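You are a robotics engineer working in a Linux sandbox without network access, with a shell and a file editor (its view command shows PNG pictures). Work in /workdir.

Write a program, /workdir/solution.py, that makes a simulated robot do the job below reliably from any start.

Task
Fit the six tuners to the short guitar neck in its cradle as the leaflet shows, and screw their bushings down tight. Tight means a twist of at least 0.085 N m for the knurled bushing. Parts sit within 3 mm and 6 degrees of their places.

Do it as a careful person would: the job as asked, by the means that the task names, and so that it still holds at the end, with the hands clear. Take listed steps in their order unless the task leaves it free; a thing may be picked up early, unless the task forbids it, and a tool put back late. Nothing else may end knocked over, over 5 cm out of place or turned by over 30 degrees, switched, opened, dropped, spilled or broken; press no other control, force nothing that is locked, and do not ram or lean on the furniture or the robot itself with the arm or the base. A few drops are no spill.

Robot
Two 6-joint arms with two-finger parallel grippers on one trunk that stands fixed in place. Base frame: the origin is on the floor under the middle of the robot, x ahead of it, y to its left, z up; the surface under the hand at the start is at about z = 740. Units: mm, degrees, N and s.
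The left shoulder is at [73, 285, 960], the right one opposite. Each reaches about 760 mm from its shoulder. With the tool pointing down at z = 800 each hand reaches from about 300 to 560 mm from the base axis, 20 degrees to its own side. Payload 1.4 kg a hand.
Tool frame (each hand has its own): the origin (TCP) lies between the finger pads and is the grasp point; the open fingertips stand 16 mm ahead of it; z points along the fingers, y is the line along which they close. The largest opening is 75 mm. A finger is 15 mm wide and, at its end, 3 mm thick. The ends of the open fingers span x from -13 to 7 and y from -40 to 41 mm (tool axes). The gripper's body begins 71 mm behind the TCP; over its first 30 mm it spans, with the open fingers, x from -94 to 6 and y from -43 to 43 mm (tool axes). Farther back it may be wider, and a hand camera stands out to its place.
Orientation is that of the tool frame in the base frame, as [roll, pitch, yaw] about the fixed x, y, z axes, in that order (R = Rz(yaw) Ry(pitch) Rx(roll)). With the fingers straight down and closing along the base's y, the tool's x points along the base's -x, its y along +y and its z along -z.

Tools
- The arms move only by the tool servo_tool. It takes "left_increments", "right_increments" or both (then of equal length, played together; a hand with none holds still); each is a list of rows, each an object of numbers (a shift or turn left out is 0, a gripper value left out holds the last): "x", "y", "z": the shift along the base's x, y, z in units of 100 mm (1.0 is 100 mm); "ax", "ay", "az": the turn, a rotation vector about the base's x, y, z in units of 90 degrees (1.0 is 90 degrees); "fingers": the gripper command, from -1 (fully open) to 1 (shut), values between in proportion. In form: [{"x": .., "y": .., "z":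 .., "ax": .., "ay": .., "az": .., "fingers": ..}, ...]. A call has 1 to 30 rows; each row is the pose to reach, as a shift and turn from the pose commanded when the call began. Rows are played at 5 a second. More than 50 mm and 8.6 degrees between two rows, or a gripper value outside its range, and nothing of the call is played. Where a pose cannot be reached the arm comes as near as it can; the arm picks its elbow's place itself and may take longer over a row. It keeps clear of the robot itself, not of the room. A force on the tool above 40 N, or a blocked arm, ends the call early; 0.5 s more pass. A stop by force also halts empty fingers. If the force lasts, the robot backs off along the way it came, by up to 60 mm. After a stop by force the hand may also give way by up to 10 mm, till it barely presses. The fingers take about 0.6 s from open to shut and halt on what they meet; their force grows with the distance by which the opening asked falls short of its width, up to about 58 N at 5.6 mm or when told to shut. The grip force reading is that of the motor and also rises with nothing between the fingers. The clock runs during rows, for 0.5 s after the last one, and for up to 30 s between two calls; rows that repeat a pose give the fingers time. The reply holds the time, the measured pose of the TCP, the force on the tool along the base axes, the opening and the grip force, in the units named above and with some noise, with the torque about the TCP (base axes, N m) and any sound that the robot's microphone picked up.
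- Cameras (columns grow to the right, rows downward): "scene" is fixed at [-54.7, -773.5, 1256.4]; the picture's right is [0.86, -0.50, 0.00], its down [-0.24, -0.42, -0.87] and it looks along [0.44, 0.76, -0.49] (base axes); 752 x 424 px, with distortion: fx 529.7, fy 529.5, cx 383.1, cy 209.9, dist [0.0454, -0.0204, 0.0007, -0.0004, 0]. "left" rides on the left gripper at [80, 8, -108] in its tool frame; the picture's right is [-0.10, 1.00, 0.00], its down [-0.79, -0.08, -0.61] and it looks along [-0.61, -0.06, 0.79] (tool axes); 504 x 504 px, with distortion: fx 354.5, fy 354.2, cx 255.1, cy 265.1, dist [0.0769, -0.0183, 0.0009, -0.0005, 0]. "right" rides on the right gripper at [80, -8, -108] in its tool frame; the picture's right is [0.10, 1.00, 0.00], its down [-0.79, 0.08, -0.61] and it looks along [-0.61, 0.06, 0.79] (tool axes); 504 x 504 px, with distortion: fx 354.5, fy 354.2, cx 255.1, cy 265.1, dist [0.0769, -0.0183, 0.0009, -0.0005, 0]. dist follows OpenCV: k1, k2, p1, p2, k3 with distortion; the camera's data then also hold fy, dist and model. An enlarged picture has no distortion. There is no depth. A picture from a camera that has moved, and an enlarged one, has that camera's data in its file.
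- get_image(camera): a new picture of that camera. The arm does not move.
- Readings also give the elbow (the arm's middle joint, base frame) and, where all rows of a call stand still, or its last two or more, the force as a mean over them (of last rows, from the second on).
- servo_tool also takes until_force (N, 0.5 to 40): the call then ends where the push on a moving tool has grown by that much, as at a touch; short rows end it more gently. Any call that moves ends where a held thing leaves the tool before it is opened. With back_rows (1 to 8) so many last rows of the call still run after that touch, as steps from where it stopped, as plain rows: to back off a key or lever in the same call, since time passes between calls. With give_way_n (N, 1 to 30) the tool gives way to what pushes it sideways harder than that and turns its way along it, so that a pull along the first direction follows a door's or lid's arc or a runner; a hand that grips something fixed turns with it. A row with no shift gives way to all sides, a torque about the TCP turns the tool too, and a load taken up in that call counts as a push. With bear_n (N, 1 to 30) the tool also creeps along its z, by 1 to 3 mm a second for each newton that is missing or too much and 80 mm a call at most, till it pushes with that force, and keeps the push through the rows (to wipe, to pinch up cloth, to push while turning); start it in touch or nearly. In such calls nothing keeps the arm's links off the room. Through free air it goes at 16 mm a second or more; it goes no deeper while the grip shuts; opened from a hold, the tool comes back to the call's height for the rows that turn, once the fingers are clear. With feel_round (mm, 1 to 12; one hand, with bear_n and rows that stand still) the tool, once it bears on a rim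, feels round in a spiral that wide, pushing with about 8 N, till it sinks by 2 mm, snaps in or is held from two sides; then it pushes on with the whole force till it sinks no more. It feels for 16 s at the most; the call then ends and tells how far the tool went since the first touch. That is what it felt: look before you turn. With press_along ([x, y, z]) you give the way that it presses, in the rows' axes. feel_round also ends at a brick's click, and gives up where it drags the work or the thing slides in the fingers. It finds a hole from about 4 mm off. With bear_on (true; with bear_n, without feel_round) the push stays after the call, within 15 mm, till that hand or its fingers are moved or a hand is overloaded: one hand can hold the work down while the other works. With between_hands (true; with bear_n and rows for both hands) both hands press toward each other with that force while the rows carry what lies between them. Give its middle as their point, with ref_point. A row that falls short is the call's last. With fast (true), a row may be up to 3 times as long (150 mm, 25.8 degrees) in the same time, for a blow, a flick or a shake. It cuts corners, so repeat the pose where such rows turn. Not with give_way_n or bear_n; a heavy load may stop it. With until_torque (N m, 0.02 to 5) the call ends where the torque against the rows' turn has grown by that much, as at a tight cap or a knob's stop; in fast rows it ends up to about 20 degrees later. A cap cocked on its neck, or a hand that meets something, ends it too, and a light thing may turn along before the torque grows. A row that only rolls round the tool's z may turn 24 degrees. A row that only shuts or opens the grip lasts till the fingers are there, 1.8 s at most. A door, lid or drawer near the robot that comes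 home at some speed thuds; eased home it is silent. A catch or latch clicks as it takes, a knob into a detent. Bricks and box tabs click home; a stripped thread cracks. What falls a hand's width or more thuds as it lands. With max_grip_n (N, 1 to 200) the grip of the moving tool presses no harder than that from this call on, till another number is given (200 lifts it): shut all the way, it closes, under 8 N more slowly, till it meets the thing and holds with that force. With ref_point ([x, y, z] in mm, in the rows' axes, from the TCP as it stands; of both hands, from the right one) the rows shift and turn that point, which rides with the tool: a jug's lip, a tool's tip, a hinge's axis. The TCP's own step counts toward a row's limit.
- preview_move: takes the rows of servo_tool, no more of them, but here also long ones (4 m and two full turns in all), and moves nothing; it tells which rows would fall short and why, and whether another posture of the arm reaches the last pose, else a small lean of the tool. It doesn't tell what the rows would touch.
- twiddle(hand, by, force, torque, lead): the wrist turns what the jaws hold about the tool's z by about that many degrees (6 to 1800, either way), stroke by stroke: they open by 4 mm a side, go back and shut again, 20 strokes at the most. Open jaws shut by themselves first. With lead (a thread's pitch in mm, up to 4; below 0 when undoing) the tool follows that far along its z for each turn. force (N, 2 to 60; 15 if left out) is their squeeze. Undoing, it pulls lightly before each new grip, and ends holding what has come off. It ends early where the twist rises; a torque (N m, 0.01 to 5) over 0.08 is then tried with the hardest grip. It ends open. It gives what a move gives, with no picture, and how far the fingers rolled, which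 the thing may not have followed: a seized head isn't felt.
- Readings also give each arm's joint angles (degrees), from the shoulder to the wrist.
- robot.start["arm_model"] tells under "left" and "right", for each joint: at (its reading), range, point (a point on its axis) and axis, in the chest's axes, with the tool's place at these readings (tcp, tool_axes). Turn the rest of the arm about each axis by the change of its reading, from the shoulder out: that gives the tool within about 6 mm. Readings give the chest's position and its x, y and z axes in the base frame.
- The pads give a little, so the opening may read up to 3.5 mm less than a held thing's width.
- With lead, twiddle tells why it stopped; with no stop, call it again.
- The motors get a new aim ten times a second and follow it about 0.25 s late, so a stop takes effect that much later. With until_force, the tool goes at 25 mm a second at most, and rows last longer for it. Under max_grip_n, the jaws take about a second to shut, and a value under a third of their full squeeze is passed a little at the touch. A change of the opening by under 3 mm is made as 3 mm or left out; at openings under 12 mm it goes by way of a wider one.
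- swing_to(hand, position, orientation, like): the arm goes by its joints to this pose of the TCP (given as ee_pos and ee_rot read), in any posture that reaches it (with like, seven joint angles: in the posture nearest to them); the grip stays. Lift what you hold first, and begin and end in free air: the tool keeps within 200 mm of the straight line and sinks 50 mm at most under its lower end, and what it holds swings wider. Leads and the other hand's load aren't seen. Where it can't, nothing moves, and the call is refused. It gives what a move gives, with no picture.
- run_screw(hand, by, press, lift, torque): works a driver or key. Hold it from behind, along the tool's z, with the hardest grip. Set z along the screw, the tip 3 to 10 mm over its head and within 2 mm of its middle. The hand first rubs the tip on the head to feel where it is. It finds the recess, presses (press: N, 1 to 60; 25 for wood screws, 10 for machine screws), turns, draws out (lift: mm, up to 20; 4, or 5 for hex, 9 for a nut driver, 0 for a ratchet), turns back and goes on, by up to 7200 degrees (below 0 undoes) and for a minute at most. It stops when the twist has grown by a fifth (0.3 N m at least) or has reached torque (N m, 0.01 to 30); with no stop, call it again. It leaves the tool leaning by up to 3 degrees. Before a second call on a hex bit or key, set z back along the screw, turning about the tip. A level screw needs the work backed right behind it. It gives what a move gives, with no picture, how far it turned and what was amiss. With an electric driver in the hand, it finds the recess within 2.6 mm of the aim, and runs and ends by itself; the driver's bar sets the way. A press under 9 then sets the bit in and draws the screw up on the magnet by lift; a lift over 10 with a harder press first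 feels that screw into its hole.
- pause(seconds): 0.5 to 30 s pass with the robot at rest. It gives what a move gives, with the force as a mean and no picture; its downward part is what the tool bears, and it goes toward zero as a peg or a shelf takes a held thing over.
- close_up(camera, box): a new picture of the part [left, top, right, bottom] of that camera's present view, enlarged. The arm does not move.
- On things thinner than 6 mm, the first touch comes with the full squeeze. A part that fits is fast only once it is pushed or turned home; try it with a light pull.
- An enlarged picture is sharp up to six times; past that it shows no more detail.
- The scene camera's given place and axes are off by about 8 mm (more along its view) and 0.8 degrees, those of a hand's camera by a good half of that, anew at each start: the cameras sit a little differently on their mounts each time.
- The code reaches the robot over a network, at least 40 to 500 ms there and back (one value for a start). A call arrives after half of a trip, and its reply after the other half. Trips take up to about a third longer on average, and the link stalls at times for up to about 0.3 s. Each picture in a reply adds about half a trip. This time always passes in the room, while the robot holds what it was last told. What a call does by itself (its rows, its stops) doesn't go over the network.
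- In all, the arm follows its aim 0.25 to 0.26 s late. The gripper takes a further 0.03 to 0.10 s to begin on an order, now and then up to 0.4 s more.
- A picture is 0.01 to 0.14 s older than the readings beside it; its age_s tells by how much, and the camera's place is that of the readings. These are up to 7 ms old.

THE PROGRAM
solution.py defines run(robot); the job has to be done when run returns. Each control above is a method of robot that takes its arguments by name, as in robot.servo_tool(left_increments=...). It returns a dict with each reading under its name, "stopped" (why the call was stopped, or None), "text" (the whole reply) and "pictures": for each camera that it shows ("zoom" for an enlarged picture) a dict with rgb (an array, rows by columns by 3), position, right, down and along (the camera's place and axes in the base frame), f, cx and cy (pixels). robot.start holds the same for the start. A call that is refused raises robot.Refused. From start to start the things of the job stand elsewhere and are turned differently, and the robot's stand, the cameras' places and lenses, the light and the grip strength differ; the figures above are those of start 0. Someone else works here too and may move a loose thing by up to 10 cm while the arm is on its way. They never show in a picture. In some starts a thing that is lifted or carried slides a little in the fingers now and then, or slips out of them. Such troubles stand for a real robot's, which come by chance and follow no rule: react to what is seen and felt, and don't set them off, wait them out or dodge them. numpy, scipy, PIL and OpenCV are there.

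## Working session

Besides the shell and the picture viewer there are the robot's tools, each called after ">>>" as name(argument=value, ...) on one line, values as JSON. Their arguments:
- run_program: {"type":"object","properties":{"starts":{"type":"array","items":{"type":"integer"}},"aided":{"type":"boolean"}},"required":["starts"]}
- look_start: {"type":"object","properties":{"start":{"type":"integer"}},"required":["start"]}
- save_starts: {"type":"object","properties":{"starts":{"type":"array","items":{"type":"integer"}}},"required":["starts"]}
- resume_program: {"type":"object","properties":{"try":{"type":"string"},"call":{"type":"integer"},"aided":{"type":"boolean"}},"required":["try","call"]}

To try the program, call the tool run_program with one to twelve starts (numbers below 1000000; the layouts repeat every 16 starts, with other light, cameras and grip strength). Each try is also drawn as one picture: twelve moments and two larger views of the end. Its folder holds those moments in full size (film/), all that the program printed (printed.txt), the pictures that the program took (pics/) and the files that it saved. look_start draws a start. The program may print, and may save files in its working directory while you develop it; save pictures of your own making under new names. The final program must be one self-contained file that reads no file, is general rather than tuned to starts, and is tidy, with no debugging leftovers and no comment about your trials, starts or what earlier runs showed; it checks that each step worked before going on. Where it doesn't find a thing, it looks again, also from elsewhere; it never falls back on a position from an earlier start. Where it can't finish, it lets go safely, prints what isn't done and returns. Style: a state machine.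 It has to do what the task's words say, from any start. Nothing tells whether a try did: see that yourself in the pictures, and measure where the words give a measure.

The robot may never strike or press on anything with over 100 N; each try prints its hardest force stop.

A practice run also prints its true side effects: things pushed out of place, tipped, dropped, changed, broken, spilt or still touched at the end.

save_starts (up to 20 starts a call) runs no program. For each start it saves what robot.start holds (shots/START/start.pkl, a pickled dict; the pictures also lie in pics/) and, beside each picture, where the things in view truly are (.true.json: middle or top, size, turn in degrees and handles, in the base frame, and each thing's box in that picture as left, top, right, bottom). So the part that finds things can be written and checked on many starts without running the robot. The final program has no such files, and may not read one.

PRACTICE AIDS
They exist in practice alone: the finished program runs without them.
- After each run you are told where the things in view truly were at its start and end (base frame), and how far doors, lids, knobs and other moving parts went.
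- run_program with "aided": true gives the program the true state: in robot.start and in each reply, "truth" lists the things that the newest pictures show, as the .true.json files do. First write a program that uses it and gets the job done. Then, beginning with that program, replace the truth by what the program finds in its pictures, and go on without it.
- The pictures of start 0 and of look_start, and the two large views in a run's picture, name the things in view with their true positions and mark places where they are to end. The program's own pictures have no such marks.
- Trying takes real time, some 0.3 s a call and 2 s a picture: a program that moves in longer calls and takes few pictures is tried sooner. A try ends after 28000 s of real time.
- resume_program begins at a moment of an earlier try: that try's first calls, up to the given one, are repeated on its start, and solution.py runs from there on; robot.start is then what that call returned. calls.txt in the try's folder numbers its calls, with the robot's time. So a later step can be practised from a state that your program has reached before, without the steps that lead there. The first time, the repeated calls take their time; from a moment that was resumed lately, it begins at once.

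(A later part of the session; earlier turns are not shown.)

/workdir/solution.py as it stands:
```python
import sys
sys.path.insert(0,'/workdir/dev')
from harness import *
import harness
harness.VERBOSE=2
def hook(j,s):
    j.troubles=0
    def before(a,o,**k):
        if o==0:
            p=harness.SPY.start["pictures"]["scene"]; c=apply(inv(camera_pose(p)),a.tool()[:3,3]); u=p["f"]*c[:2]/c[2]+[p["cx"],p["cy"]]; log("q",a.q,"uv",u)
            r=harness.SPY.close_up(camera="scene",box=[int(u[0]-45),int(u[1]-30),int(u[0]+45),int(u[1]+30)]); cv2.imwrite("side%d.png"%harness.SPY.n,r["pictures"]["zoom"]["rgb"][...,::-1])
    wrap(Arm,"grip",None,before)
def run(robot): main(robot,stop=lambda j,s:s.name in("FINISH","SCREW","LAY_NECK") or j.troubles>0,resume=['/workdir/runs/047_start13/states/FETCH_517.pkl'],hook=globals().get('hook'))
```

```bash
cd /workdir; cat src/8_planning*; sed -n 1,250p src/9_job.py
```

```text
# ---------------------------------------------------------------- choosing grasps

HOVER, LAST_LOOK = 55, 18
RELAY, DROPS = 7, (0, 3)
STROKE_STEP = 5

Choice = namedtuple("Choice", "cost thing arm grip tool")


def backed(tools, distance, slant=2):
    """Tool poses drawn back the way they come: up, along the fingers and off the trunk, between the fingers' flats."""
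    off_trunk = np.multiply.outer(np.clip((215 - tools[..., 0, 3]) / 50, 0, 0.9), X)
    closing, way = tools[..., :3, 1], unit(Z - slant * tools[..., :3, 2])
    way = np.where(off_trunk > 0, np.maximum(way, off_trunk), way)
    return shifted(tools, distance * unit(way - closing * (closing * way).sum(-1, keepdims=True)))


def reachable(arm, tools):
    """Whether the fingers point down well enough and the joints stay within their ranges."""
    good = (tools[..., 2, 2] < -0.45) & (np.abs(tools[..., 2, 1]) < 0.6)
    if good.any():
        q = inverse(arm.side, tools[good])
        good[good] = ((q > JOINT_LOW) & (q < JOINT_HIGH)).all(-1)
    return good


def reach_cost(arm, tools):
    """What it costs to bring the joints to each tool pose; infinite where they can't get there."""
    margin = np.minimum(arm.margin(tools), arm.margin(raised(tools, HOVER)))
    elbow = arm.joints(tools)[:, 2]
    return np.where(margin > 1, np.maximum(8 - margin, 0) / 4 + np.maximum(55 - elbow, 0) / 10, np.inf)


def room_cost(arm, tools, grip_, relief, thinning=1):
    """What it costs to have the hand this close to other things; infinite where it would touch them."""
    body = hand_skin(grip_.width + 1, grip_.opening)[::thinning]
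    least, ample = [arm.room(relief, tools, body, margin) for margin in (2, 5)]
    for height in (20, HOVER):
        least = np.minimum(least, arm.room(relief, backed(tools, height), body[::3], 2))
    return np.where(least > 1.5, np.clip(3 - ample, 0, 6) / 2, np.inf)


def effort(arm, tools, grip_, relief):
    """The cost of each tool pose, from a rough outline of the hand."""
    cost, good = np.full(tools.shape[:-2], np.inf), reachable(arm, tools)
    if good.any():
        cost[good] = reach_cost(arm, tools[good]) + room_cost(arm, tools[good], grip_, relief, 11)
    return cost


def cheapest(arm, tools, costs, grip_, relief, watched=None, bound=np.inf):
    """The best of many tool poses over which the camera sees a watched point, and its cost.

    The cost is infinite if none of them costs less than the bound."""
    tools, costs = tools.reshape(-1, 4, 4), costs.ravel()
    order = np.argsort(costs)[:(costs < bound).sum()]
    order, best = order[reachable(arm, tools[order])], (np.inf, np.eye(4))
    for batch in np.split(order, range(150, len(order), 150)):
        batch = batch[costs[batch] < bound]
        if len(batch) == 0:
            break
        total = costs[batch] + reach_cost(arm, tools[batch]) + arm.journey(tools[batch]) / 4
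        if watched is not None:
            for height, surcharge in ((HOVER, np.inf), (LAST_LOOK, 2)):
                cameras = backed(tools[batch], height) @ arm.mount()
                askew = angle(watched - cameras[:, :3, 3], cameras[:, :3, 2]) > 30
                total[askew | relief.hides(watched, cameras[:, :3, 3], 5)] += surcharge
        hopeful = total + room_cost(arm, tools[batch], grip_, relief, 11) < bound
        if hopeful.any():
            total = total[hopeful] + room_cost(arm, tools[batch[hopeful]], grip_, relief)
            if total.min() < bound:
                bound, best = total.min(), (total.min(), tools[batch[hopeful][total.argmin()]])
    return best


def clearings(scene, arms, count=5):
    """Free places on the table, spread out, at which a part can be laid down."""
    relief = scene.relief()
    room = cv2.distanceTransform(np.uint8(relief.widened(0) < TABLE + 1), cv2.DIST_L2, 5)
    points = apply(scene.cradle.pose, grid((400, 400), 10) + (TABLE - BLOCK_TOP) * Z)
    room = room[tuple(relief.cells(points).T)]
    distance = np.min([np.abs(length((points - ARM_BASE[arm.side])[:, :2]) - 400) for arm in arms], 0)
    merit = np.minimum(room, 110) - np.maximum(distance - 60, 0) / 2
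    merit[(room < 45) | (points[:, 0] < max(scene.cradle.position[0] - 120, 260))] = -np.inf
    chosen = []
    while len(chosen) < count and merit.max() > -np.inf:
        chosen.append(points[merit.argmax()])
        merit[length(points - chosen[-1]) < 110] = -np.inf
    return np.reshape(chosen, (-1, 3))


def can_fit(grip_, grasps, leeway):
    """Whether a part can be fitted that is held with these tool poses, given in its own frame."""
    up = grasps[..., 2, :3]
    lean = np.degrees(np.arctan2(-up[..., :1], -up[..., 2:]))
    return (np.abs(lean - grip_.fitting).min(-1, initial=90) < leeway) & (np.abs(up[..., 1]) < 0.26)


class Route:
    """The cheapest ways to get a part to one of its goals, laying it down and taking it anew where need be."""

    def __init__(self, kind, goals, scene, arms):
        self.kind, self.goals, self.scene, self.arms = kind, goals, scene, arms
        self.options = [(arm, grip_) for arm in arms for grip_ in kind.grips]
        self.spins = pose(rotation=kind.likenesses[0][kind.likenesses[1] == 0])
        self.relief = scene.relief(*scene.strays(), *(scene.fitted(TUNERS).values() if kind is BUSHINGS else ()))
        self.onward = [self.fitting(arm, grip_) for arm, grip_ in self.options]
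        self.stages, self.values = np.zeros((0, 4, 4)), np.zeros(0)

    def fitting(self, arm, grip_):
        """What it costs to fit the part, for each direction of a grip."""
        costs, serves = np.full(len(grip_.tools), np.inf), can_fit(grip_, grip_.tools[:, 0], 1)
        tools = grip_.tools[serves, 0]
        poses = self.goals[:, None] @ self.spins
        costs[serves] = 1.5 * effort(arm, poses[:, :, None] @ tools, grip_, self.relief).min((0, 1))
        return costs + angle(grip_.tools[:, 0, :3, 2], -Z) / 15

    def add_stages(self):
        """Takes in the ways that lead over poses on the table."""
        places, direct = clearings(self.scene, self.arms), self.onward
        rest, tip, surcharge = map(np.array, zip(*self.kind.laydowns))
        rotations = (about(Z, np.arange(0, 360, 30)) @ (turn(tip) @ turn(rest))[:, None]).reshape(-1, 3, 3)
        points = places[:, None] * [1, 1, 0] + np.outer(resting(self.kind, rotations, TABLE), Z)
        points = points + rotations @ (self.kind.anchor - self.kind.shape.corners.mean(0)) * [1, 1, 0]
        stages = anchored(self.kind, points, rotations).reshape(len(places), len(rest), -1, 4, 4)
        costs = [effort(arm, stages[..., None, None, :, :] @ grip_.shallow, grip_, self.relief).min(-1)
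                 for arm, grip_ in self.options]
        settled = [np.argmin(length(rest - way) + length(tip)) for way in rest]
        for _ in range(4):
            values = np.min([(cost + grip_.costs.min(1) + onward).min(-1)
                             for cost, (_, grip_), onward in zip(costs, self.options, self.onward)], 0)
            values = values[:, settled] + surcharge[:, None] + RELAY
            self.onward = [np.minimum(ending, (cost + values[..., None]).min((0, 1, 2), initial=np.inf))
                           for cost, ending in zip(costs, direct)]
        self.stages = np.vstack([raised(stages, drop).reshape(-1, 4, 4) for drop in DROPS])
        self.values = np.add.outer(DROPS, values).ravel()

    def pick(self, part, like=None, bound=np.inf):
        """The best way to take a part, keeping to an earlier choice as far as that is still good."""
        turns, surcharge = self.kind.likenesses
        relief, choices = self.scene.relief(part), []
        corners = apply(part.pose, part.shape.corners)
        sunk = np.clip((relief.under(corners[:, None] + grid(5, 5)).min(1) - corners[:, 2]).max(), 0, 3)
        poses = anchored(self.kind, part.anchor + sunk * Z, part.pose[:3, :3] @ turns)
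        for (arm, grip_), onward in zip(self.options, self.onward):
            way, direction = np.nonzero(reachable(arm, poses[:, None] @ grip_.tools[:, 0]) & (onward < bound))
            tools = poses[way, None] @ grip_.tools[direction]
            costs = (surcharge[way] + onward[direction])[:, None] + grip_.costs[direction] + 2 * part.mishaps
            if like is not None:
                likeness = (tools[..., :3, :3] * like.tool[:3, :3]).sum((-1, -2))
                costs = costs + 3 * ((likeness < 2.96) | (arm is not like.arm) | (grip_ is not like.grip))
            cost, tool = cheapest(arm, tools, costs, grip_, relief, part.anchor, bound)
            choices.append(Choice(cost, part, arm, grip_, raised(tool, -sunk)))
            bound = min(bound, cost)
        return min(choices, key=lambda choice: choice.cost)

    def easiest(self, parts):
        """The best way to take any of the parts, by way of the table if there is no good straight one."""
        choice = self.pick(parts[0])
        for part in parts[1:]:
            choice = min(choice, self.pick(part, bound=choice.cost), key=lambda choice: choice.cost)
        if choice.cost < RELAY + 3 or len(self.stages):
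            return choice
        self.add_stages()
        return self.easiest(parts) if len(self.stages) else choice

    def destination(self, hold):
        """Where to take the held part: its pose at a goal or on the table."""
        grasp = inv(hold.offset)
        tools = np.vstack([self.goals, self.stages])[:, None] @ self.spins @ grasp
        costs = np.r_[np.full(len(self.goals), 0 if can_fit(hold.grip, grasp, 7) else np.inf), self.values]
        cost, tool = cheapest(hold.arm, tools, costs.repeat(len(self.spins)), hold.grip, self.scene.relief(hold.thing))
        if cost == np.inf and not len(self.stages):
            self.add_stages()
            if len(self.stages):
                return self.destination(hold)
        if cost == np.inf:
            raise Trouble(f"the {self.kind.name} can't be brought on as it lies in the fingers")
        return tool @ hold.offset


def neck_choice(arm, scene, goal):
    """The best way to take the neck for laying it down at a goal."""
    costs = NECK_GRIP.costs + effort(arm, goal @ NECK_GRIP.tools, NECK_GRIP, scene.relief(scene.neck))
    cost, tool = cheapest(arm, scene.neck.pose @ NECK_GRIP.tools, costs, NECK_GRIP, scene.relief(scene.neck))
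    return Choice(cost, scene.neck, arm, NECK_GRIP, tool)


def strokes(arms, foot, relief):
    """The arm and the tool poses, in clockwise order, for the longest screwing stroke about a point."""
    best = (-np.inf, None, None)
    for arm in arms:
        yaws = bearing(foot - ARM_BASE[arm.side]) + np.arange(130, -131, -STROKE_STEP)
        for lean in (0, 5, 10, 15, 20, 25):
            corner = pose(rotation=hand(0, lean)) @ pose([-lean / 6, 0, -TIP])
            tools = pose(foot, about(Z, yaws)) @ corner
            usable = (arm.margin(tools) > 4) & (arm.joints(tools)[:, 2] > 42)
            usable &= arm.room(relief, tools, hand_skin(14, 25), 2) > 0.5
            runs = np.split(np.arange(len(yaws)), np.flatnonzero(np.diff(usable)) + 1)
            run = max(runs, key=lambda run: usable[run].sum())
            merit = 5 * usable[run].sum() - 2 * lean - 3 * np.maximum(60 - arm.joints(tools[run])[:, 2], 0).max()
            if usable[run].sum() > 12 and merit > best[0]:
                best = merit, arm, tools[run]
    if best[1] is None:
        raise Trouble("neither arm can turn a bushing at its post")
    return best[1:]
# ---------------------------------------------------------------- the job

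class State(Enum):
    """Each state is carried out by the Job's method of the same name, which returns the next one."""
    CALIBRATE = "calibrate"
    SURVEY = "survey"
    DECIDE = "decide"
    SEARCH = "search"
    FETCH = "fetch"
    CARRY = "carry"
    SEAT_TUNER = "seat_tuner"
    LAY_NECK = "lay_neck"
    LIFT_NECK_OFF = "lift_neck_off"
    SET_BUSHING = "set_bushing"
    SCREW = "screw"
    INSPECT = "inspect"
    RECOVER = "recover"
    FINISH = "finish"


# A thing in the fingers; offset is its pose in the tool's frame.
Hold = namedtuple("Hold", "arm thing grip offset")

FIRST_LOOKS = [pose([320, y, 980], hand(yaw, 8)) for y, yaw in ((30, -15), (180, 0), (-60, -30))]
OVERVIEW = [(60, -190), (170, -60), (170, 100), (170, 280)]
LIFT = 75
TWIST, THREAD = 0.1, 6 * 360
MOST_TROUBLES, MOST_STEPS, MOST_SEARCHES = 25, 400, 3


class Job:
    def __init__(self, robot):
        self.robot = robot
        self.arms = self.left, self.right = Arm("left", robot), Arm("right", robot)
        self.scene = Scene()
        self.out = set(self.arms)
        self.hold = self.route = self.place = self.goal = self.neck_home = None
        self.focus, self.searches, self.eyes = None, 0, []
        self.calibrated = self.neck_seated = self.inspected = False
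        self.troubles = 0

    def run(self, state=State.CALIBRATE):
        for _ in range(MOST_STEPS):
            if state is State.FINISH or self.troubles > MOST_TROUBLES:
                break
            try:
                state = getattr(self, state.value)()
            except Exception as trouble:
                print(f"Trouble in {state.name}: {trouble}")
                self.troubles += 1
                state = State.RECOVER
        self.finish()

    # ---- getting about

    def obstacles(self):
        return self.scene.relief(*([self.hold.thing] if self.hold else []))

    def park(self, arm):
        side = np.sign(ARM_BASE[arm.side][1])
        arm.travel(pose([230, 495 * side, 990], hand(45 * side)), self.obstacles())
        self.out.discard(arm)

    def go(self, arm, T, opening=None, beside=None):
        """Brings a tool to a pose, with the other arm parked unless it is to stay beside."""
        for other in self.out - {arm, beside}:
            self.park(other)
        self.out.add(arm)
        arm.travel(T, self.obstacles(), opening)

    def face(self, point, distance, unlike=()):
        """Brings one of the cameras to where it sees a point; returns its arm, or None if neither can."""
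        relief = self.obstacles()
        options = [(arm.vantage(point, distance, relief, unlike), arm) for arm in self.arms]
        (cost, T), arm = min(options, key=lambda option: option[0][0] + 1.5 * (option[1] not in self.out))
        if cost < np.inf:
            self.go(arm, T, OPEN)
            return arm

    # ---- finding out what is where

    def calibrate(self):
        scene = self.scene
        for arm in self.arms:
            arm.errors[:] = 0
            arm.take_charge()
        for T in FIRST_LOOKS:
            self.go(self.left, T, OPEN)
            found = find_cradle(self.left.look(), (15, 15, 15, 6, 6, 6))
            if found.support > 0.4:
                break
        else:
            raise Trouble("the cradle is not to be seen")
        scene.cradle = Thing(CRADLE, flat_on(found.pose, BLOCK_TOP))
        scene.bounds = Thing(UNSURVEYED, scene.cradle.pose)
        sightings = []
        for arm in self.arms:
            for count, T in enumerate(calibration_tour(arm, scene.cradle.position, self.obstacles(), 12)):
                self.go(arm, T, {1: 45, 2: 16}.get(count, OPEN))
                sightings += sight_cradle(arm, scene.cradle, count == 0) + (sight_fingers(arm) if count < 3 else [])
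                misfits = calibrate(sightings, scene.cradle) if sightings else []
            if sum(misfit < 8 for misfit, seen in zip(misfits, sightings) if seen.arm is arm) < 9:
                raise Trouble(f"the {arm.side} arm's pictures of the cradle don't agree")
        self.calibrated, self.focus = True, scene.cradle.position + [60, -180, 0]
        return State.SURVEY

    def survey(self):
        scene, views = self.scene, []
        for _ in range(3):
            unlike = [view.eye for view in views]
            for x, y in OVERVIEW:
                arm = self.face(apply(scene.cradle.pose, [x, y, TABLE - BLOCK_TOP]), 400, unlike)
                views += [arm.look()] if arm else []
            scene.find_large_things(views)
            if scene.neck and scene.board and scene.leaflet:
                break
        if scene.neck is None:
            raise Trouble("the neck is not to be seen")
        if self.neck_home is None:
            self.neck_home = scene.neck.pose
        return State.DECIDE

    def decide(self):
        scene = self.scene
        if scene.neck is None:
            return State.SURVEY
        if len(scene.fitted(TUNERS)) < len(PLACES) and scene.neck_over_block():
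            return State.FINISH if scene.fitted(BUSHINGS) else State.LIFT_NECK_OFF
        if max(scene.missing(TUNERS), scene.missing(BUSHINGS)) > 0 and self.searches < MOST_SEARCHES:
            return State.SEARCH
        if len(scene.fitted(TUNERS)) < len(PLACES):
            return State.FETCH if scene.loose(TUNERS) else State.FINISH
        if not self.neck_seated:
            return State.LAY_NECK if self.inspected else State.INSPECT
        if len(scene.fitted(BUSHINGS)) < len(PLACES) and scene.loose(BUSHINGS):
            return State.FETCH
        if not all(part.tight for part in scene.fitted(BUSHINGS).values()):
            return State.SCREW
        return State.FINISH if self.inspected else State.INSPECT

    def look_for(self, point, searches=0):
        """Starts a new search round a point."""
        self.focus, self.searches = point, searches
        self.scene.seen[:], self.scene.dismissed = False, []

    def search(self):
        point = self.scene.unseen(self.focus)
        if point is None:
            self.look_for(self.focus, self.searches + 1)
            return State.DECIDE
        unlike = [eye for eye, aim in self.eyes if length(aim - point) < 100] if self.searches else []
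        arm = self.face(point, 320 - 40 * self.searches, unlike)
        if arm:
            keen = self.searches > 0 or self.troubles > 0 and length(point - self.focus) < 150
            self.eyes.append((self.scene.take_stock(arm, keen).eye, point))
        return State.DECIDE

    # ---- taking and carrying

    def fetch(self):
        scene = self.scene
        kind = BUSHINGS if self.neck_seated else TUNERS
        goals = np.array([scene.goal(kind, place) for place in range(len(PLACES)) if place not in scene.fitted(kind)])
        self.route = Route(kind, goals, scene, self.arms)
        choice = self.route.easiest([part for part in scene.strays() if part.kind is kind] or scene.loose(kind))
        if choice.cost == np.inf:
            raise Trouble(f"there is no way to take a {kind.name}")
        part = choice.thing
        for _ in range(4):
            self.go(choice.arm, backed(choice.tool, HOVER), choice.grip.opening)
            if not scene.track_large_things(scene.take_stock(choice.arm)):
                self.look_for(part.position)
                return State.SURVEY
            if part not in scene.parts or not scene.sight(part, choice.arm):
                scene.forget(part)
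                self.look_for(part.position)
                return State.DECIDE
            earlier, choice = choice, self.route.pick(part, choice)
            if choice.cost > earlier.cost + RELAY:
                return State.DECIDE
            same = choice.arm is earlier.arm and choice.grip is earlier.grip
            if same and (strides(gap(earlier.tool, choice.tool)) < (12, 12)).all():
                self.take(choice, 75)
                return State.CARRY
        raise Trouble(f"the {kind.name} looks different from every side")

    def take(self, choice, size):
        """From above a thing: goes down with an eye on it, grips and lifts."""
        _, thing, arm, grip_, tool = choice
        grasp = inv(thing.pose) @ tool

        def aim():
            self.scene.track(thing, arm.look(apply(thing.pose @ grasp, TIP * Z), size), (3, 3, 1, 1, 1, 1))
            return thing.pose @ grasp

        arm.line(backed(tool, LAST_LOOK), hold=2)
        tool = aim()
        arm.line(backed(tool, 6), stride=8, hold=2)
        arm.creep(tool, gain=0.3, hold=2)
        tool = aim()
        if length(gap(arm.tool(), tool)[:3]) > 1.5 and arm.tool()[2, 3] < tool[2, 3] + 5:
            arm.creep(tool, hold=2)
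        if arm.tool()[2, 3] > tool[2, 3] + 3:
            raise Trouble("the fingers met something on their way down")
        arm.grip(0)
        if abs(arm.width - grip_.width) > 2 + grip_.width / 10:
            raise Trouble(f"the jaws closed on {arm.width:.0f} mm instead of {grip_.width}")
        offset = inv(arm.tool()) @ thing.pose
        centring = (inv(grasp) - offset)[1, 3] * Y
        self.hold = Hold(arm, thing, grip_, shifted(offset, centring / 2))
        arm.load = apply(self.hold.offset, thing.shape.corners)
        arm.line(raised(tool, 10), stride=5, hold=0)
        arm.line(raised(tool, LIFT) if thing is self.scene.neck else raised(backed(tool, HOVER, 0), 10), hold=2)

    def study_hold(self, view, depth=0.3):
        """Measures how the part lies in the fingers; depth is how unsure its distance from the camera is."""
        arm, part, _, offset = self.hold
        part.pose = view.tool @ offset
        view = self.scene.onto(view, part)
        sight = unit(part.middle - view.eye)
        axes = np.transpose([np.cross(view.tool[:3, 1], sight), view.tool[:3, 1], sight])
        found = fit(part.shape, part.pose, [view], (2, 1, depth, 2, 5, 2), (2, 1.5, 1, 0.7, 0.5), axes=axes)
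        if found.support < part.kind.proof or length(gap(part.pose, found.pose)[:3]) > 2.5:
            turns = [about(Y, np.arange(-42, 43, 6)), about(unit(np.cross(offset[:3, 2], Y)), np.arange(-70, 71, 14))]
            centre = pose(TIP * Z / 2)
            turned = best_fit(part.shape, view.tool @ centre @ pose(rotation=np.vstack(turns)) @ inv(centre) @ offset, view, 8)
            found = turned if turned.support > found.support + 0.1 else found
        if found.support < part.kind.proof - 0.15:
            raise Trouble(f"the {part.kind.name} is not to be made out in the fingers")
        part.pose = found.pose @ END_OVER_END if upended(part.kind, found.pose, view) else found.pose
        if part.kind is BUSHINGS:
            part.pose = spin(part.pose, bearing(view.tool[:3, 1] @ part.pose[:3, :3]) - 90)
        self.hold = self.hold._replace(offset=inv(view.tool) @ part.pose)
        arm.load = apply(self.hold.offset, part.shape.corners)

    def carry(self):
        arm, part, _, offset = self.hold
        part.pose = arm.tool() @ offset
        self.study_hold(arm.look(part.middle, 70), 3)
        T = self.route.destination(self.hold)
        fitting = T[2, 3] > BLOCK_TOP - POCKET_DEPTH
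        self.go(arm, raised(T, 35 if fitting else HOVER) @ inv(self.hold.offset))
        if fitting:
            self.place, self.goal = self.scene.place_at(T[:3, 3]), T
            return State.SET_BUSHING if part.kind is BUSHINGS else State.SEAT_TUNER
        part.pose = arm.tool() @ self.hold.offset
        self.study_hold(arm.look(part.middle, 70))
        self.lay_down(T)
        if not self.scene.sight(part, arm):
            self.scene.forget(part)
```

```bash
cd /workdir; sed -n 251,560p src/9_job.py; cat dev/harness.py dev/go.py
```

```text
            self.look_for(part.position)
        return State.DECIDE

    def lay_down(self, T):
        arm, tool = self.hold.arm, T @ inv(self.hold.offset)
        arm.line(raised(tool, 8), stride=12)
        arm.creep(raised(tool, -0.5), hold=2)
        self.let_go()

    def let_go(self):
        """Opens the fingers and draws them clear."""
        arm, thing, grip_, offset = self.hold
        tool = arm.tool()
        thing.pose, self.hold, arm.load = tool @ offset, None, np.zeros((0, 3))
        arm.grip(grip_.opening)
        arm.line(backed(tool, 12), stride=6, hold=0)
        arm.line(backed(tool, 45), hold=2)

    # ---- fitting

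    def enter(self, find_mouth, overtravel):
        """Brings the held part into an opening; returns its pose at the opening's mouth.

        find_mouth gives that pose from a view, and the view's size; where the part lands on the rim,
        the touch tells how far it is from the camera, and the next try goes a little to one side."""
        arm, part, _, planned = self.hold

        def aim():
            part.pose = arm.tool() @ self.hold.offset
            view = arm.look((part.middle + self.goal[:3, 3]) / 2, 125 if part.kind is TUNERS else 100)
            self.study_hold(view)
            if (strides(gap(planned, self.hold.offset)) > (5, 8)).any():
                raise Trouble(f"the {part.kind.name} has slid in the fingers")
            return find_mouth(view), view.eye

        mouth, eye = aim()
        arm.line(raised(mouth, 13) @ inv(self.hold.offset), hold=2)
        for aside in (0, 0, 0, 0.7, -0.7, 0, 1.3, -1.3, 0, 0.7, -0.7, 2, -2):
            mouth, eye = aim()
            arm.line(raised(mouth, 5) @ inv(self.hold.offset), stride=4, hold=2)
            mouth, eye = aim()
            mouth = shifted(mouth, aside * unit((mouth[:3, 3] - eye) * [1, 1, 0]))
            arm.creep(raised(mouth, 2) @ inv(self.hold.offset))
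            unloaded = arm.force[2]
            if all(self.sink(mouth, depth, unloaded) for depth in overtravel):
                return mouth
            mouth, eye = aim()
            sight = unit(part.position - eye)
            correction = np.clip((mouth[2, 3] - part.position[2]) / sight[2], -1.5, 1.5) * sight
            self.hold = self.hold._replace(offset=shifted(self.hold.offset, correction @ arm.tool()[:3, :3]))
            arm.line(raised(mouth, 13) @ inv(self.hold.offset), stride=8)
        raise Trouble(f"the {part.kind.name} won't go into its place")

    def sink(self, mouth, depth, unloaded):
        """Lowers the held part to a depth under the mouth; tells whether it went there freely."""
        arm, tool = self.hold.arm, raised(mouth, -depth) @ inv(self.hold.offset)
        arm.creep(tool, hold=2)
        return (arm.tool()[2, 3] - tool[2, 3]) / 2 + (arm.force[2] - unloaded) / 8 < 1.7

    def seat_tuner(self):
        scene, (arm, part, _, _) = self.scene, self.hold
        pocket = scene.pocket(self.place)
        mouth = self.enter(lambda view: scene.local(scene.cradle, view) @ raised(pocket, POCKET_DEPTH), [4.5])
        depth = min(POCKET_DEPTH, apply(inv(self.hold.offset), TIP * Z)[2])
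        arm.creep(shifted(mouth, -0.8 * mouth[:3, 0] - depth * Z) @ inv(self.hold.offset), gain=0)
        self.let_go()
        part.place, self.inspected = self.place, False
        if not scene.check_tuner(part, arm.look(part.middle, 130)):
            part.mishaps += 1
            self.look_for(part.position)
        return State.DECIDE

    def set_bushing(self):
        scene, (arm, part, _, _) = self.scene, self.hold
        self.enter(lambda view: pose(scene.post_top(self.place, view), self.goal[:3, :3]), [3.5, 7.5])
        self.let_go()
        part.place, self.inspected = self.place, False
        if scene.check_bushing(part, arm.look(part.middle, 100)) is None:
            self.look_for(part.position)
        return State.DECIDE

    def take_neck(self, goal, beside=None):
        scene, arm = self.scene, self.left
        for _ in range(3):
            choice = neck_choice(arm, scene, goal)
            if choice.cost == np.inf:
                raise Trouble("there is no way to take the neck")
            self.go(arm, backed(choice.tool, HOVER + 10), choice.grip.opening, beside)
            grasp = inv(scene.neck.pose) @ choice.tool
            if not scene.track_fretboard(arm.look()):
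                scene.neck = None
                raise Trouble("the neck is no longer where it was")
            if length(gap(choice.tool, scene.neck.pose @ grasp)[:3]) < 6:
                return self.take(choice._replace(tool=scene.neck.pose @ grasp), 200)
        raise Trouble("the neck keeps shifting")

    def lay_neck(self):
        """The left hand lowers the neck over the posts, led by the right hand's camera."""
        scene, arm, watcher = self.scene, self.left, self.right
        seat = scene.cradle.pose @ NECK_SEAT
        reserved = [Thing(NECK, raised(T, LIFT)) for T in (scene.neck.pose, seat)] + [Thing(NECK_HAND, seat)]
        cost, T = watcher.vantage(seat[:3, 3], 200, Relief([scene.bounds, *scene.things(scene.trunk), *reserved]))
        if cost == np.inf:
            raise Trouble("the right camera can't watch the posts")
        self.go(watcher, T, OPEN)
        seat = scene.local(scene.cradle, watcher.look(scene.cradle.position, 190)) @ seat
        self.inspected = False
        self.take_neck(seat, watcher)
        arm.line(raised(seat, 42) @ inv(self.hold.offset), stride=15, hold=3)

        def miss(height, gain):
            scene.neck.pose = arm.tool() @ self.hold.offset
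            view = watcher.look(apply(scene.neck.pose, [0, 30, 0]), 250)
            if not scene.track_neck(view):
                raise Trouble("the neck is not to be seen over the block")
            step = gap(arm.tool() @ self.hold.offset, scene.neck.pose)
            self.hold = self.hold._replace(offset=inv(arm.tool()) @ nudged(arm.tool() @ self.hold.offset, gain * step))
            return gap(scene.neck.pose, raised(seat, height))

        for _ in range(5):
            for height, tolerance in ((38, 3), (32, 1.2)):
                for count in range(6):
                    error = miss(height, 0.6 if count else 1)
                    if length(error[:2]) < tolerance and abs(error[2]) < 2 and length(error[3:]) < 0.6:
                        break
                    arm.creep(raised(seat, height) @ inv(self.hold.offset), hold=2)
            arm.creep(raised(seat, 21) @ inv(self.hold.offset), hold=2)
            if miss(21, 0)[2] > -4.5:
                break
            arm.line(raised(seat, 42) @ inv(self.hold.offset), stride=6, hold=2)
        else:
            raise Trouble("the neck won't go over the posts")
        for height in (10, 3, -1.5):
            arm.creep(raised(seat, height) @ inv(self.hold.offset), hold=2)
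            miss(height, 0)
        self.let_go()
        scene.neck.pose, self.neck_seated = seat, True
        return State.INSPECT

    def lift_neck_off(self):
        self.take_neck(self.neck_home)
        self.neck_seated = self.inspected = False
        self.left.line(raised(self.neck_home, LIFT) @ inv(self.hold.offset), stride=15)
        self.lay_down(self.neck_home)
        return State.INSPECT

    def screw(self):
        scene = self.scene
        part = min((part for part in scene.fitted(BUSHINGS).values() if not part.tight), key=lambda part: part.mishaps)
        part.mishaps, self.inspected = part.mishaps + 1, False
        foot = apply(scene.neck.pose, PLACES[part.place] + 3.5 * Z)
        arm, tools = strokes(self.arms, foot, scene.relief(part))
        middle = tools[len(tools) // 2]
        self.go(arm, raised(middle, 45), BUSHINGS.grips[0].opening)
        arm.line(raised(middle, 20), hold=2)
        if scene.check_bushing(part, arm.look(part.middle, 100)) is None:
            self.look_for(foot)
            raise Trouble("a bushing is no longer on its post")
        error = (part.position - foot) * [1, 1, 0]
        arm.line(shifted(middle, error), stride=8)
        self.tighten(part, arm, arm.joints(shifted(tools, error)))
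        arm.grip(BUSHINGS.grips[0].opening)
        arm.line(raised(arm.tool(), 12), stride=6, hold=0)
        arm.line(raised(arm.tool(), 20), hold=2)
        height = scene.check_bushing(part, arm.look(part.middle, 100))
        part.tight = height is not None and (height < 4 or part.turned > 0.85 * THREAD)
        if not part.tight:
            raise Trouble("a bushing did not come all the way down")
        return State.DECIDE

    def tighten(self, part, arm, path):
        """Turns a bushing stroke by stroke, slower toward the end, till it has twice resisted the wanted twist."""
        grip_, resisted = BUSHINGS.grips[0], False

        def reached():
            return np.abs(path[:, 5] - arm.q[5]).argmin()

        for _ in range(int(1.5 * THREAD / STROKE_STEP / len(path)) + 1):
            arm.follow([*path[reached():0:-4], path[0]], fast=True)
            arm.grip(0)
            if abs(arm.width - grip_.width) > 2.5:
                raise Trouble("the jaws missed the bushing's head")
            while (start := reached()) < len(path) - 4:
                if resisted:
                    rest = np.linspace(path[start], path[start + 4], 11)[1:]
                    free = arm.follow(rest, free=False, until_torque=1.2 * TWIST)
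                elif part.turned + STROKE_STEP * len(path) < 0.92 * THREAD:
                    free = arm.follow(path[:start:-4][::-1], free=False, until_torque=TWIST, fast=True)
                else:
                    free = arm.follow(path[start + 1:], free=False, until_torque=TWIST)
                part.turned += STROKE_STEP * (reached() - start)
                if resisted and not free:
                    return
                resisted = not free
            arm.grip(grip_.opening)
        raise Trouble("a bushing turns on and on without drawing tight")

    # ---- checking and clearing up

    def inspect(self):
        """Looks over cradle, neck and fitted parts, and believes only what it sees."""
        scene, eyes = self.scene, []
        for distance, size in ((210, 220), (260, 300), (330, 500)):
            arm = self.face(scene.cradle.position + 20 * Z, distance, eyes)
            if arm:
                view = arm.look(scene.cradle.position + 15 * Z, size)
                eyes.append(view.eye)
                if scene.track_cradle(view):
                    break
        else:
            scene.neck = None
            raise Trouble("the cradle or the neck on it is not to be made out")
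        bushings, laid = scene.fitted(BUSHINGS), self.neck_seated
        self.neck_seated = scene.neck_is_seated()
        if laid and not self.neck_seated:
            raise Trouble("the neck does not lie in its seat")
        for place, tuner in scene.fitted(TUNERS).items():
            if not bushings and not scene.check_tuner(tuner, view):
                self.look_for(tuner.position)
        for bushing in bushings.values():
            if not bushing.tight and scene.check_bushing(bushing, view) is None:
                self.look_for(bushing.position)
        self.inspected = True
        return State.DECIDE

    def recover(self):
        """Gives a part that is still held a second chance; else empties the hands and takes a fresh look."""
        if self.holding() and isinstance(self.hold.thing, Part) and self.hold.thing.mishaps < 2:
            self.hold.thing.mishaps += 1
            self.rise(self.hold.arm)
            return State.CARRY
        self.empty_hands()
        if not self.calibrated:
            return State.CALIBRATE
        return State.INSPECT if self.scene.neck else State.SURVEY

    def holding(self):
        return self.hold is not None and self.hold.arm.width > 0.6 * self.hold.grip.width

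    def rise(self, arm):
        tool = arm.tool()
        tools = [backed(tool, height, 0) for height in np.arange(5, np.clip(BLOCK_TOP + 100 - tool[2, 3], 0, 70), 5)]
        arm.line(([tool] + [T for T in tools if arm.margin(T) > -2])[-1], stride=8, hold=2)

    def empty_hands(self):
        if self.hold:
            arm, thing = self.hold.arm, self.hold.thing
            try:
                if self.holding():
                    self.put_away()
            except Trouble as trouble:
                print(f"Letting go where the hand is: {trouble}")
                self.set_down()
            self.hold, arm.load = None, np.zeros((0, 3))
            self.scene.forget(thing)
            self.look_for(arm.tool()[:3, 3])
        for arm in self.out:
            if arm.width < 50:
                arm.grip(arm.width + 12)
            self.rise(arm)

    def put_away(self):
        """Lays what is held on a free part of the table."""
        arm, thing, grip_, offset = self.hold
        self.rise(arm)
        if thing is self.scene.neck:
            arm.line(raised(self.neck_home, LIFT + 10) @ inv(offset), stride=15)
            return self.lay_down(self.neck_home)
        rotation = arm.tool()[:3, :3]
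        height = 1.5 - (arm.body() @ rotation[2]).min()
        tools = pose(clearings(self.scene, [arm])[:, None] + height * Z, about(Z, np.arange(0, 360, 15)) @ rotation)
        cost, tool = cheapest(arm, raised(tools, 3), np.zeros(tools.shape[:2]), grip_, self.obstacles())
        if cost == np.inf:
            raise Trouble("there is no free place within reach")
        self.go(arm, raised(tool, HOVER))
        self.lay_down(raised(tool, -3) @ offset)

    def set_down(self):
        """Lowers the hand till it touches, and opens it."""
        arm, tool = self.hold.arm, self.hold.arm.tool()
        try:
            arm.line(raised(tool, TABLE - apply(tool, arm.body())[:, 2].min()), stride=5, until_force=7)
        except Trouble as trouble:
            print(f"Touched down: {trouble}")
        self.let_go()

    def finish(self):
        try:
            self.empty_hands()
            for arm in list(self.out):
                self.park(arm)
        except (Trouble, self.robot.Refused) as trouble:
            print(f"The hands could not be parked: {trouble}")
        bushings = self.scene.fitted(BUSHINGS).values()
        left_over = {"tuners not in their pockets": len(PLACES) - len(self.scene.fitted(TUNERS)),
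                     "neck not in its seat": int(not self.neck_seated),
                     "bushings not screwed tight": len(PLACES) - sum(part.tight for part in bushings)}
        undone = [f"{count} {what}" for what, count in left_over.items() if count]
        print("Not done: " + ", ".join(undone) if undone else "All six tuners are fitted and their bushings are tight.")


def run(robot):
    Job(robot).run()
"""runs the built program with logging; STOP=callable(job,state) ends early; resumes from pickles"""
from dv import *
import traceback,io,glob,builtins
LOG=None; VIEWS=[]; SPY=None
def log(*a):
    LOG.write(' '.join(str(x) for x in a)+'\n'); LOG.flush()
def short(t): return '%s%s y%d t%d'%(t['name'].split()[-1][:4],[int(c) for c in t['centre']],t.get('yaw',0),t.get('tilt',0))
def near(p,n=1):
    T=[t for t in SPY.truth if 'centre' in t and any(k in t['name'] for k in('sealed','knurled','guitar neck'))]
    return ' '.join(short(t) for t in sorted(T,key=lambda t:length(np.subtract(t['centre'],p)))[:n])
def P(T): return '%s t%.1f b%.0f'%(T[:3,3].round(1),tilt(T),bearing(T[:3,0]))
def wrap(cls,name,after=None,before=None):
    f=getattr(cls,name)
    def g(*a,**k):
        b=before(*a,**k) if before else None
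        r=f(*a,**k)
        if after: after(r,b,*a,**k)
        return r
    setattr(cls,name,g)
NAMES={id(getattr(F,n)):n for n in 'TUNER BUSHING CRADLE NECK BOARD POST LEAFLET'.split()}
class Pick(pickle.Pickler):
    def persistent_id(s,o):
        if isinstance(o,Spy): return 'robot'
        return GLOBALS.get(id(o))
class Unpick(pickle.Unpickler):
    def persistent_load(s,k): return SPY if k=='robot' else eval(k,vars(F))
GLOBALS={id(eval(k,vars(F))):k for k in [n for n,v in vars(F).items() if isinstance(v,(Shape,Kind,Grip))]+['%s.grips[%d]'%(k,i) for k in('TUNERS','BUSHINGS') for i in range(len(getattr(F,k).grips))]}
def install():
    def say(*a):
        log('PRINT',*a); builtins.print(*a); e=sys.exc_info()[1]
        if e is not None and not isinstance(e,Trouble): log(traceback.format_exc())
    F.print=say
    import dv; dv.print=log
    def looked(v,b,arm,point=None,size=None):
        v.n=len(VIEWS); v.rec=dict(pack(v),call=SPY.n,truth=[t for t in SPY.truth if 'centre' in t],point=point,size=size,fits=[]); v.rec.pop('png'); v.rec['pic']=SPY.npic; VIEWS.append(v.rec)
        cv2.imwrite('v%04d.jpg'%v.n,v.rgb[...,::-1],[cv2.IMWRITE_JPEG_QUALITY,95])
    wrap(Arm,'look',looked)
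    def fitted(r,b,shape,T,views,*a,**k):
        for v in views: v.rec['fits'].append((NAMES.get(id(shape)),r.pose,r.support,[(GLOBALS.get(id(t.shape)),t.pose.copy()) for t in v.screens[1:]]))
    wrap(F,'fit',fitted)
    last=lambda:'v%d '%(len(VIEWS)-1)+' '.join('%s%.2f'%(k[0],max(f[2] for f in VIEWS[-1]['fits'] if f[0]==k)) for k in dict.fromkeys(f[0] for f in VIEWS[-1]['fits']) if k)
    wrap(Scene,'examine',lambda r,b,s,arm,p,lv:log('  examine',p.round(),last(),'->',(s.parts[-1].kind.name+' '+P(s.parts[-1].pose)+' | '+near(s.parts[-1].middle)) if len(s.dismissed)==b else 'nothing'),lambda s,*a:len(s.dismissed))
    wrap(Scene,'take_stock',lambda r,b,s,arm,*a:log('  stock v%d'%r.n,arm.side,'parts',len(s.parts),'dropped',[p.middle.round() for p in b if p not in s.parts]),lambda s,*a:list(s.parts))
    wrap(Scene,'sight',lambda r,b,s,p,arm:log('  sight',r,last(),P(p.pose),'moved',gap(b,p.pose)[:3].round(1),'|',near(p.middle)),lambda s,p,arm:p.pose)
    wrap(Scene,'track',lambda r,b,s,t,v,*a,**k:(not r or v.rec['size']) and log('  track',NAMES[id(t.shape)],r,last(),P(t.pose),'moved',gap(b,t.pose).round(1)),lambda s,t,*a,**k:t.pose)
    wrap(Scene,'track_fretboard',lambda r,b,s,v:log('  fretboard',r,last(),P(s.neck.pose),'moved',gap(b,s.neck.pose).round(1),'|',near(s.neck.middle if 0 else apply(s.neck.pose,[0,217,0]))),lambda s,v:s.neck.pose)
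    wrap(Scene,'local',lambda r,b,s,t,v:log('    local',last(),gap(t.pose,r@t.pose).round(1)))
    wrap(Scene,'check_tuner',lambda r,b,s,p,v:log('  check_tuner',r,gap(s.pocket(b),p.pose).round(1),'|',near(p.middle)),lambda s,p,v:p.place)
    wrap(Scene,'check_bushing',lambda r,b,s,p,v:log('  check_bushing',r if r is None else round(r,2),last(),P(p.pose),'|',near(p.middle)))
    wrap(Scene,'find_large_things',lambda r,b,s,v:log('  large',[t and P(t.pose) for t in(s.neck,s.board,s.leaflet)]))
    wrap(Job,'study_hold',lambda r,b,j,v,*a:log('  hold',last(),'w%.1f'%j.hold.arm.width,'offset',j.hold.offset[:3,3].round(1),'change',gap(b,j.hold.offset).round(1),'at',P(j.hold.thing.pose),'|',near(j.hold.thing.middle)),lambda j,*a:j.hold.offset)
    wrap(Job,'sink',lambda r,b,j,m,d,u:log('  sink',d,r,'lag',gap(raised(m,-d)@inv(j.hold.offset),j.hold.arm.tool())[:3].round(1),'F',j.hold.arm.force,'before %.1f'%u),lambda j,*a:j.hold.arm.force[2])
    wrap(Job,'take',lambda r,b,j,c,*a:log('  took w%.1f'%c.arm.width,SPY.stamp()),lambda j,c,*a:log('  take cost %.1f'%c.cost,c.arm.side,'w',c.grip.width,P(c.tool),'q',c.arm.joints(c.tool).round()))
    wrap(Route,'destination',lambda r,b,s,h:log('  destination',P(r),'q',h.arm.joints(r@inv(h.offset)).round()))
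    wrap(Arm,'grip',lambda r,b,a,o,**k:VERBOSE and log('    grip',o,'w%.1f'%a.width,'err',gap(a.goal,a.tool())[:3].round(1),'F',a.force))
    wrap(Arm,'follow',lambda r,b,a,p,*x,**k:k.get('free',True) or log('    turn',r,'q6 %.0f lag %.2f'%(a.q[5],(a.aim-a.q)[5]),'err',gap(a.goal,a.tool())[:3].round(1),'F',a.force,'M',a.torque))
    for nm in('line','creep'): wrap(Arm,nm,lambda r,b,a,T,*x,nm=nm,**k:VERBOSE>1 and log('      ',nm,r,'by',gap(b,T)[:3].round(1),'err',gap(T,a.tool()).round(1),'F',a.force),lambda a,*x,**k:a.tool())
    wrap(F,'strokes',lambda r,b,*a:log('  strokes',r[0].side,len(r[1])*5,'lean %.0f'%(180-tilt(r[1][0])),'q3min %.0f'%r[0].joints(r[1])[:,2].min()))
VERBOSE=0
def main(robot,stop=None,resume=None,hook=None):
    global LOG,SPY
    LOG=open('log.txt','w'); SPY=Spy(robot); install(); state=State.CALIBRATE
    if resume:
        if not isinstance(resume,str):
            def off(f):
                j,_=Unpick(open(f,'rb')).load(); return sum(length(forward(a.side,a.q)[:3,3]-robot.start[a.side+'_ee_pos']) for a in j.arms)
            resume=min(resume,key=off); log('resume',resume,off(resume))
        job,name=Unpick(open(resume,'rb')).load(); state=State[name]; SPY.n=int(resume.split('_')[-1][:-4])
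    else: job=Job(SPY)
    os.makedirs('states',exist_ok=True)
    class Stop(BaseException): pass
    for st in State:
        def before(j,*a,st=st):
            if st is not State.DECIDE:
                log('==',st.name,SPY.stamp()); Pick(open('states/%s_%d.pkl'%(st.name,SPY.n),'wb')).dump((j,st.name))
                if stop and stop(j,st): raise Stop
        wrap(Job,st.value,None,before)
    if hook: state=hook(job,state) or state
    try: job.run(state)
    except Stop: pass
    except Exception: log(traceback.format_exc()); builtins.print(traceback.format_exc()[-700:])
    log('END',SPY.stamp()); builtins.print(SPY.stamp()); pickle.dump(VIEWS,open('views.pkl','wb'))
"""python3 dev/go.py STOPS [resume.pkl] : builds and writes the harness stub"""
import sys,glob
sys.path.insert(0,'/workdir/dev'); import build
build.build()
stops=sys.argv[1]; res=None
if len(sys.argv)>2 and sys.argv[2]!='-':
    res=[sorted(glob.glob('/workdir/runs/%s/states/*_%s.pkl'%tuple(a.split(':'))),key=lambda f:'FETCH' not in f)[0] for a in sys.argv[2].split(',')]; print(res)
extra=sys.argv[3] if len(sys.argv)>3 else ''
cond='s.name in %r'%stops.split(',') if not stops.startswith('=') else stops[1:]
open('/workdir/solution.py','w').write("import sys\nsys.path.insert(0,'/workdir/dev')\nfrom harness import *\n%s\ndef run(robot): main(robot,stop=lambda j,s:%s,resume=%r,hook=globals().get('hook'))\n"%(extra,cond,res))
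```

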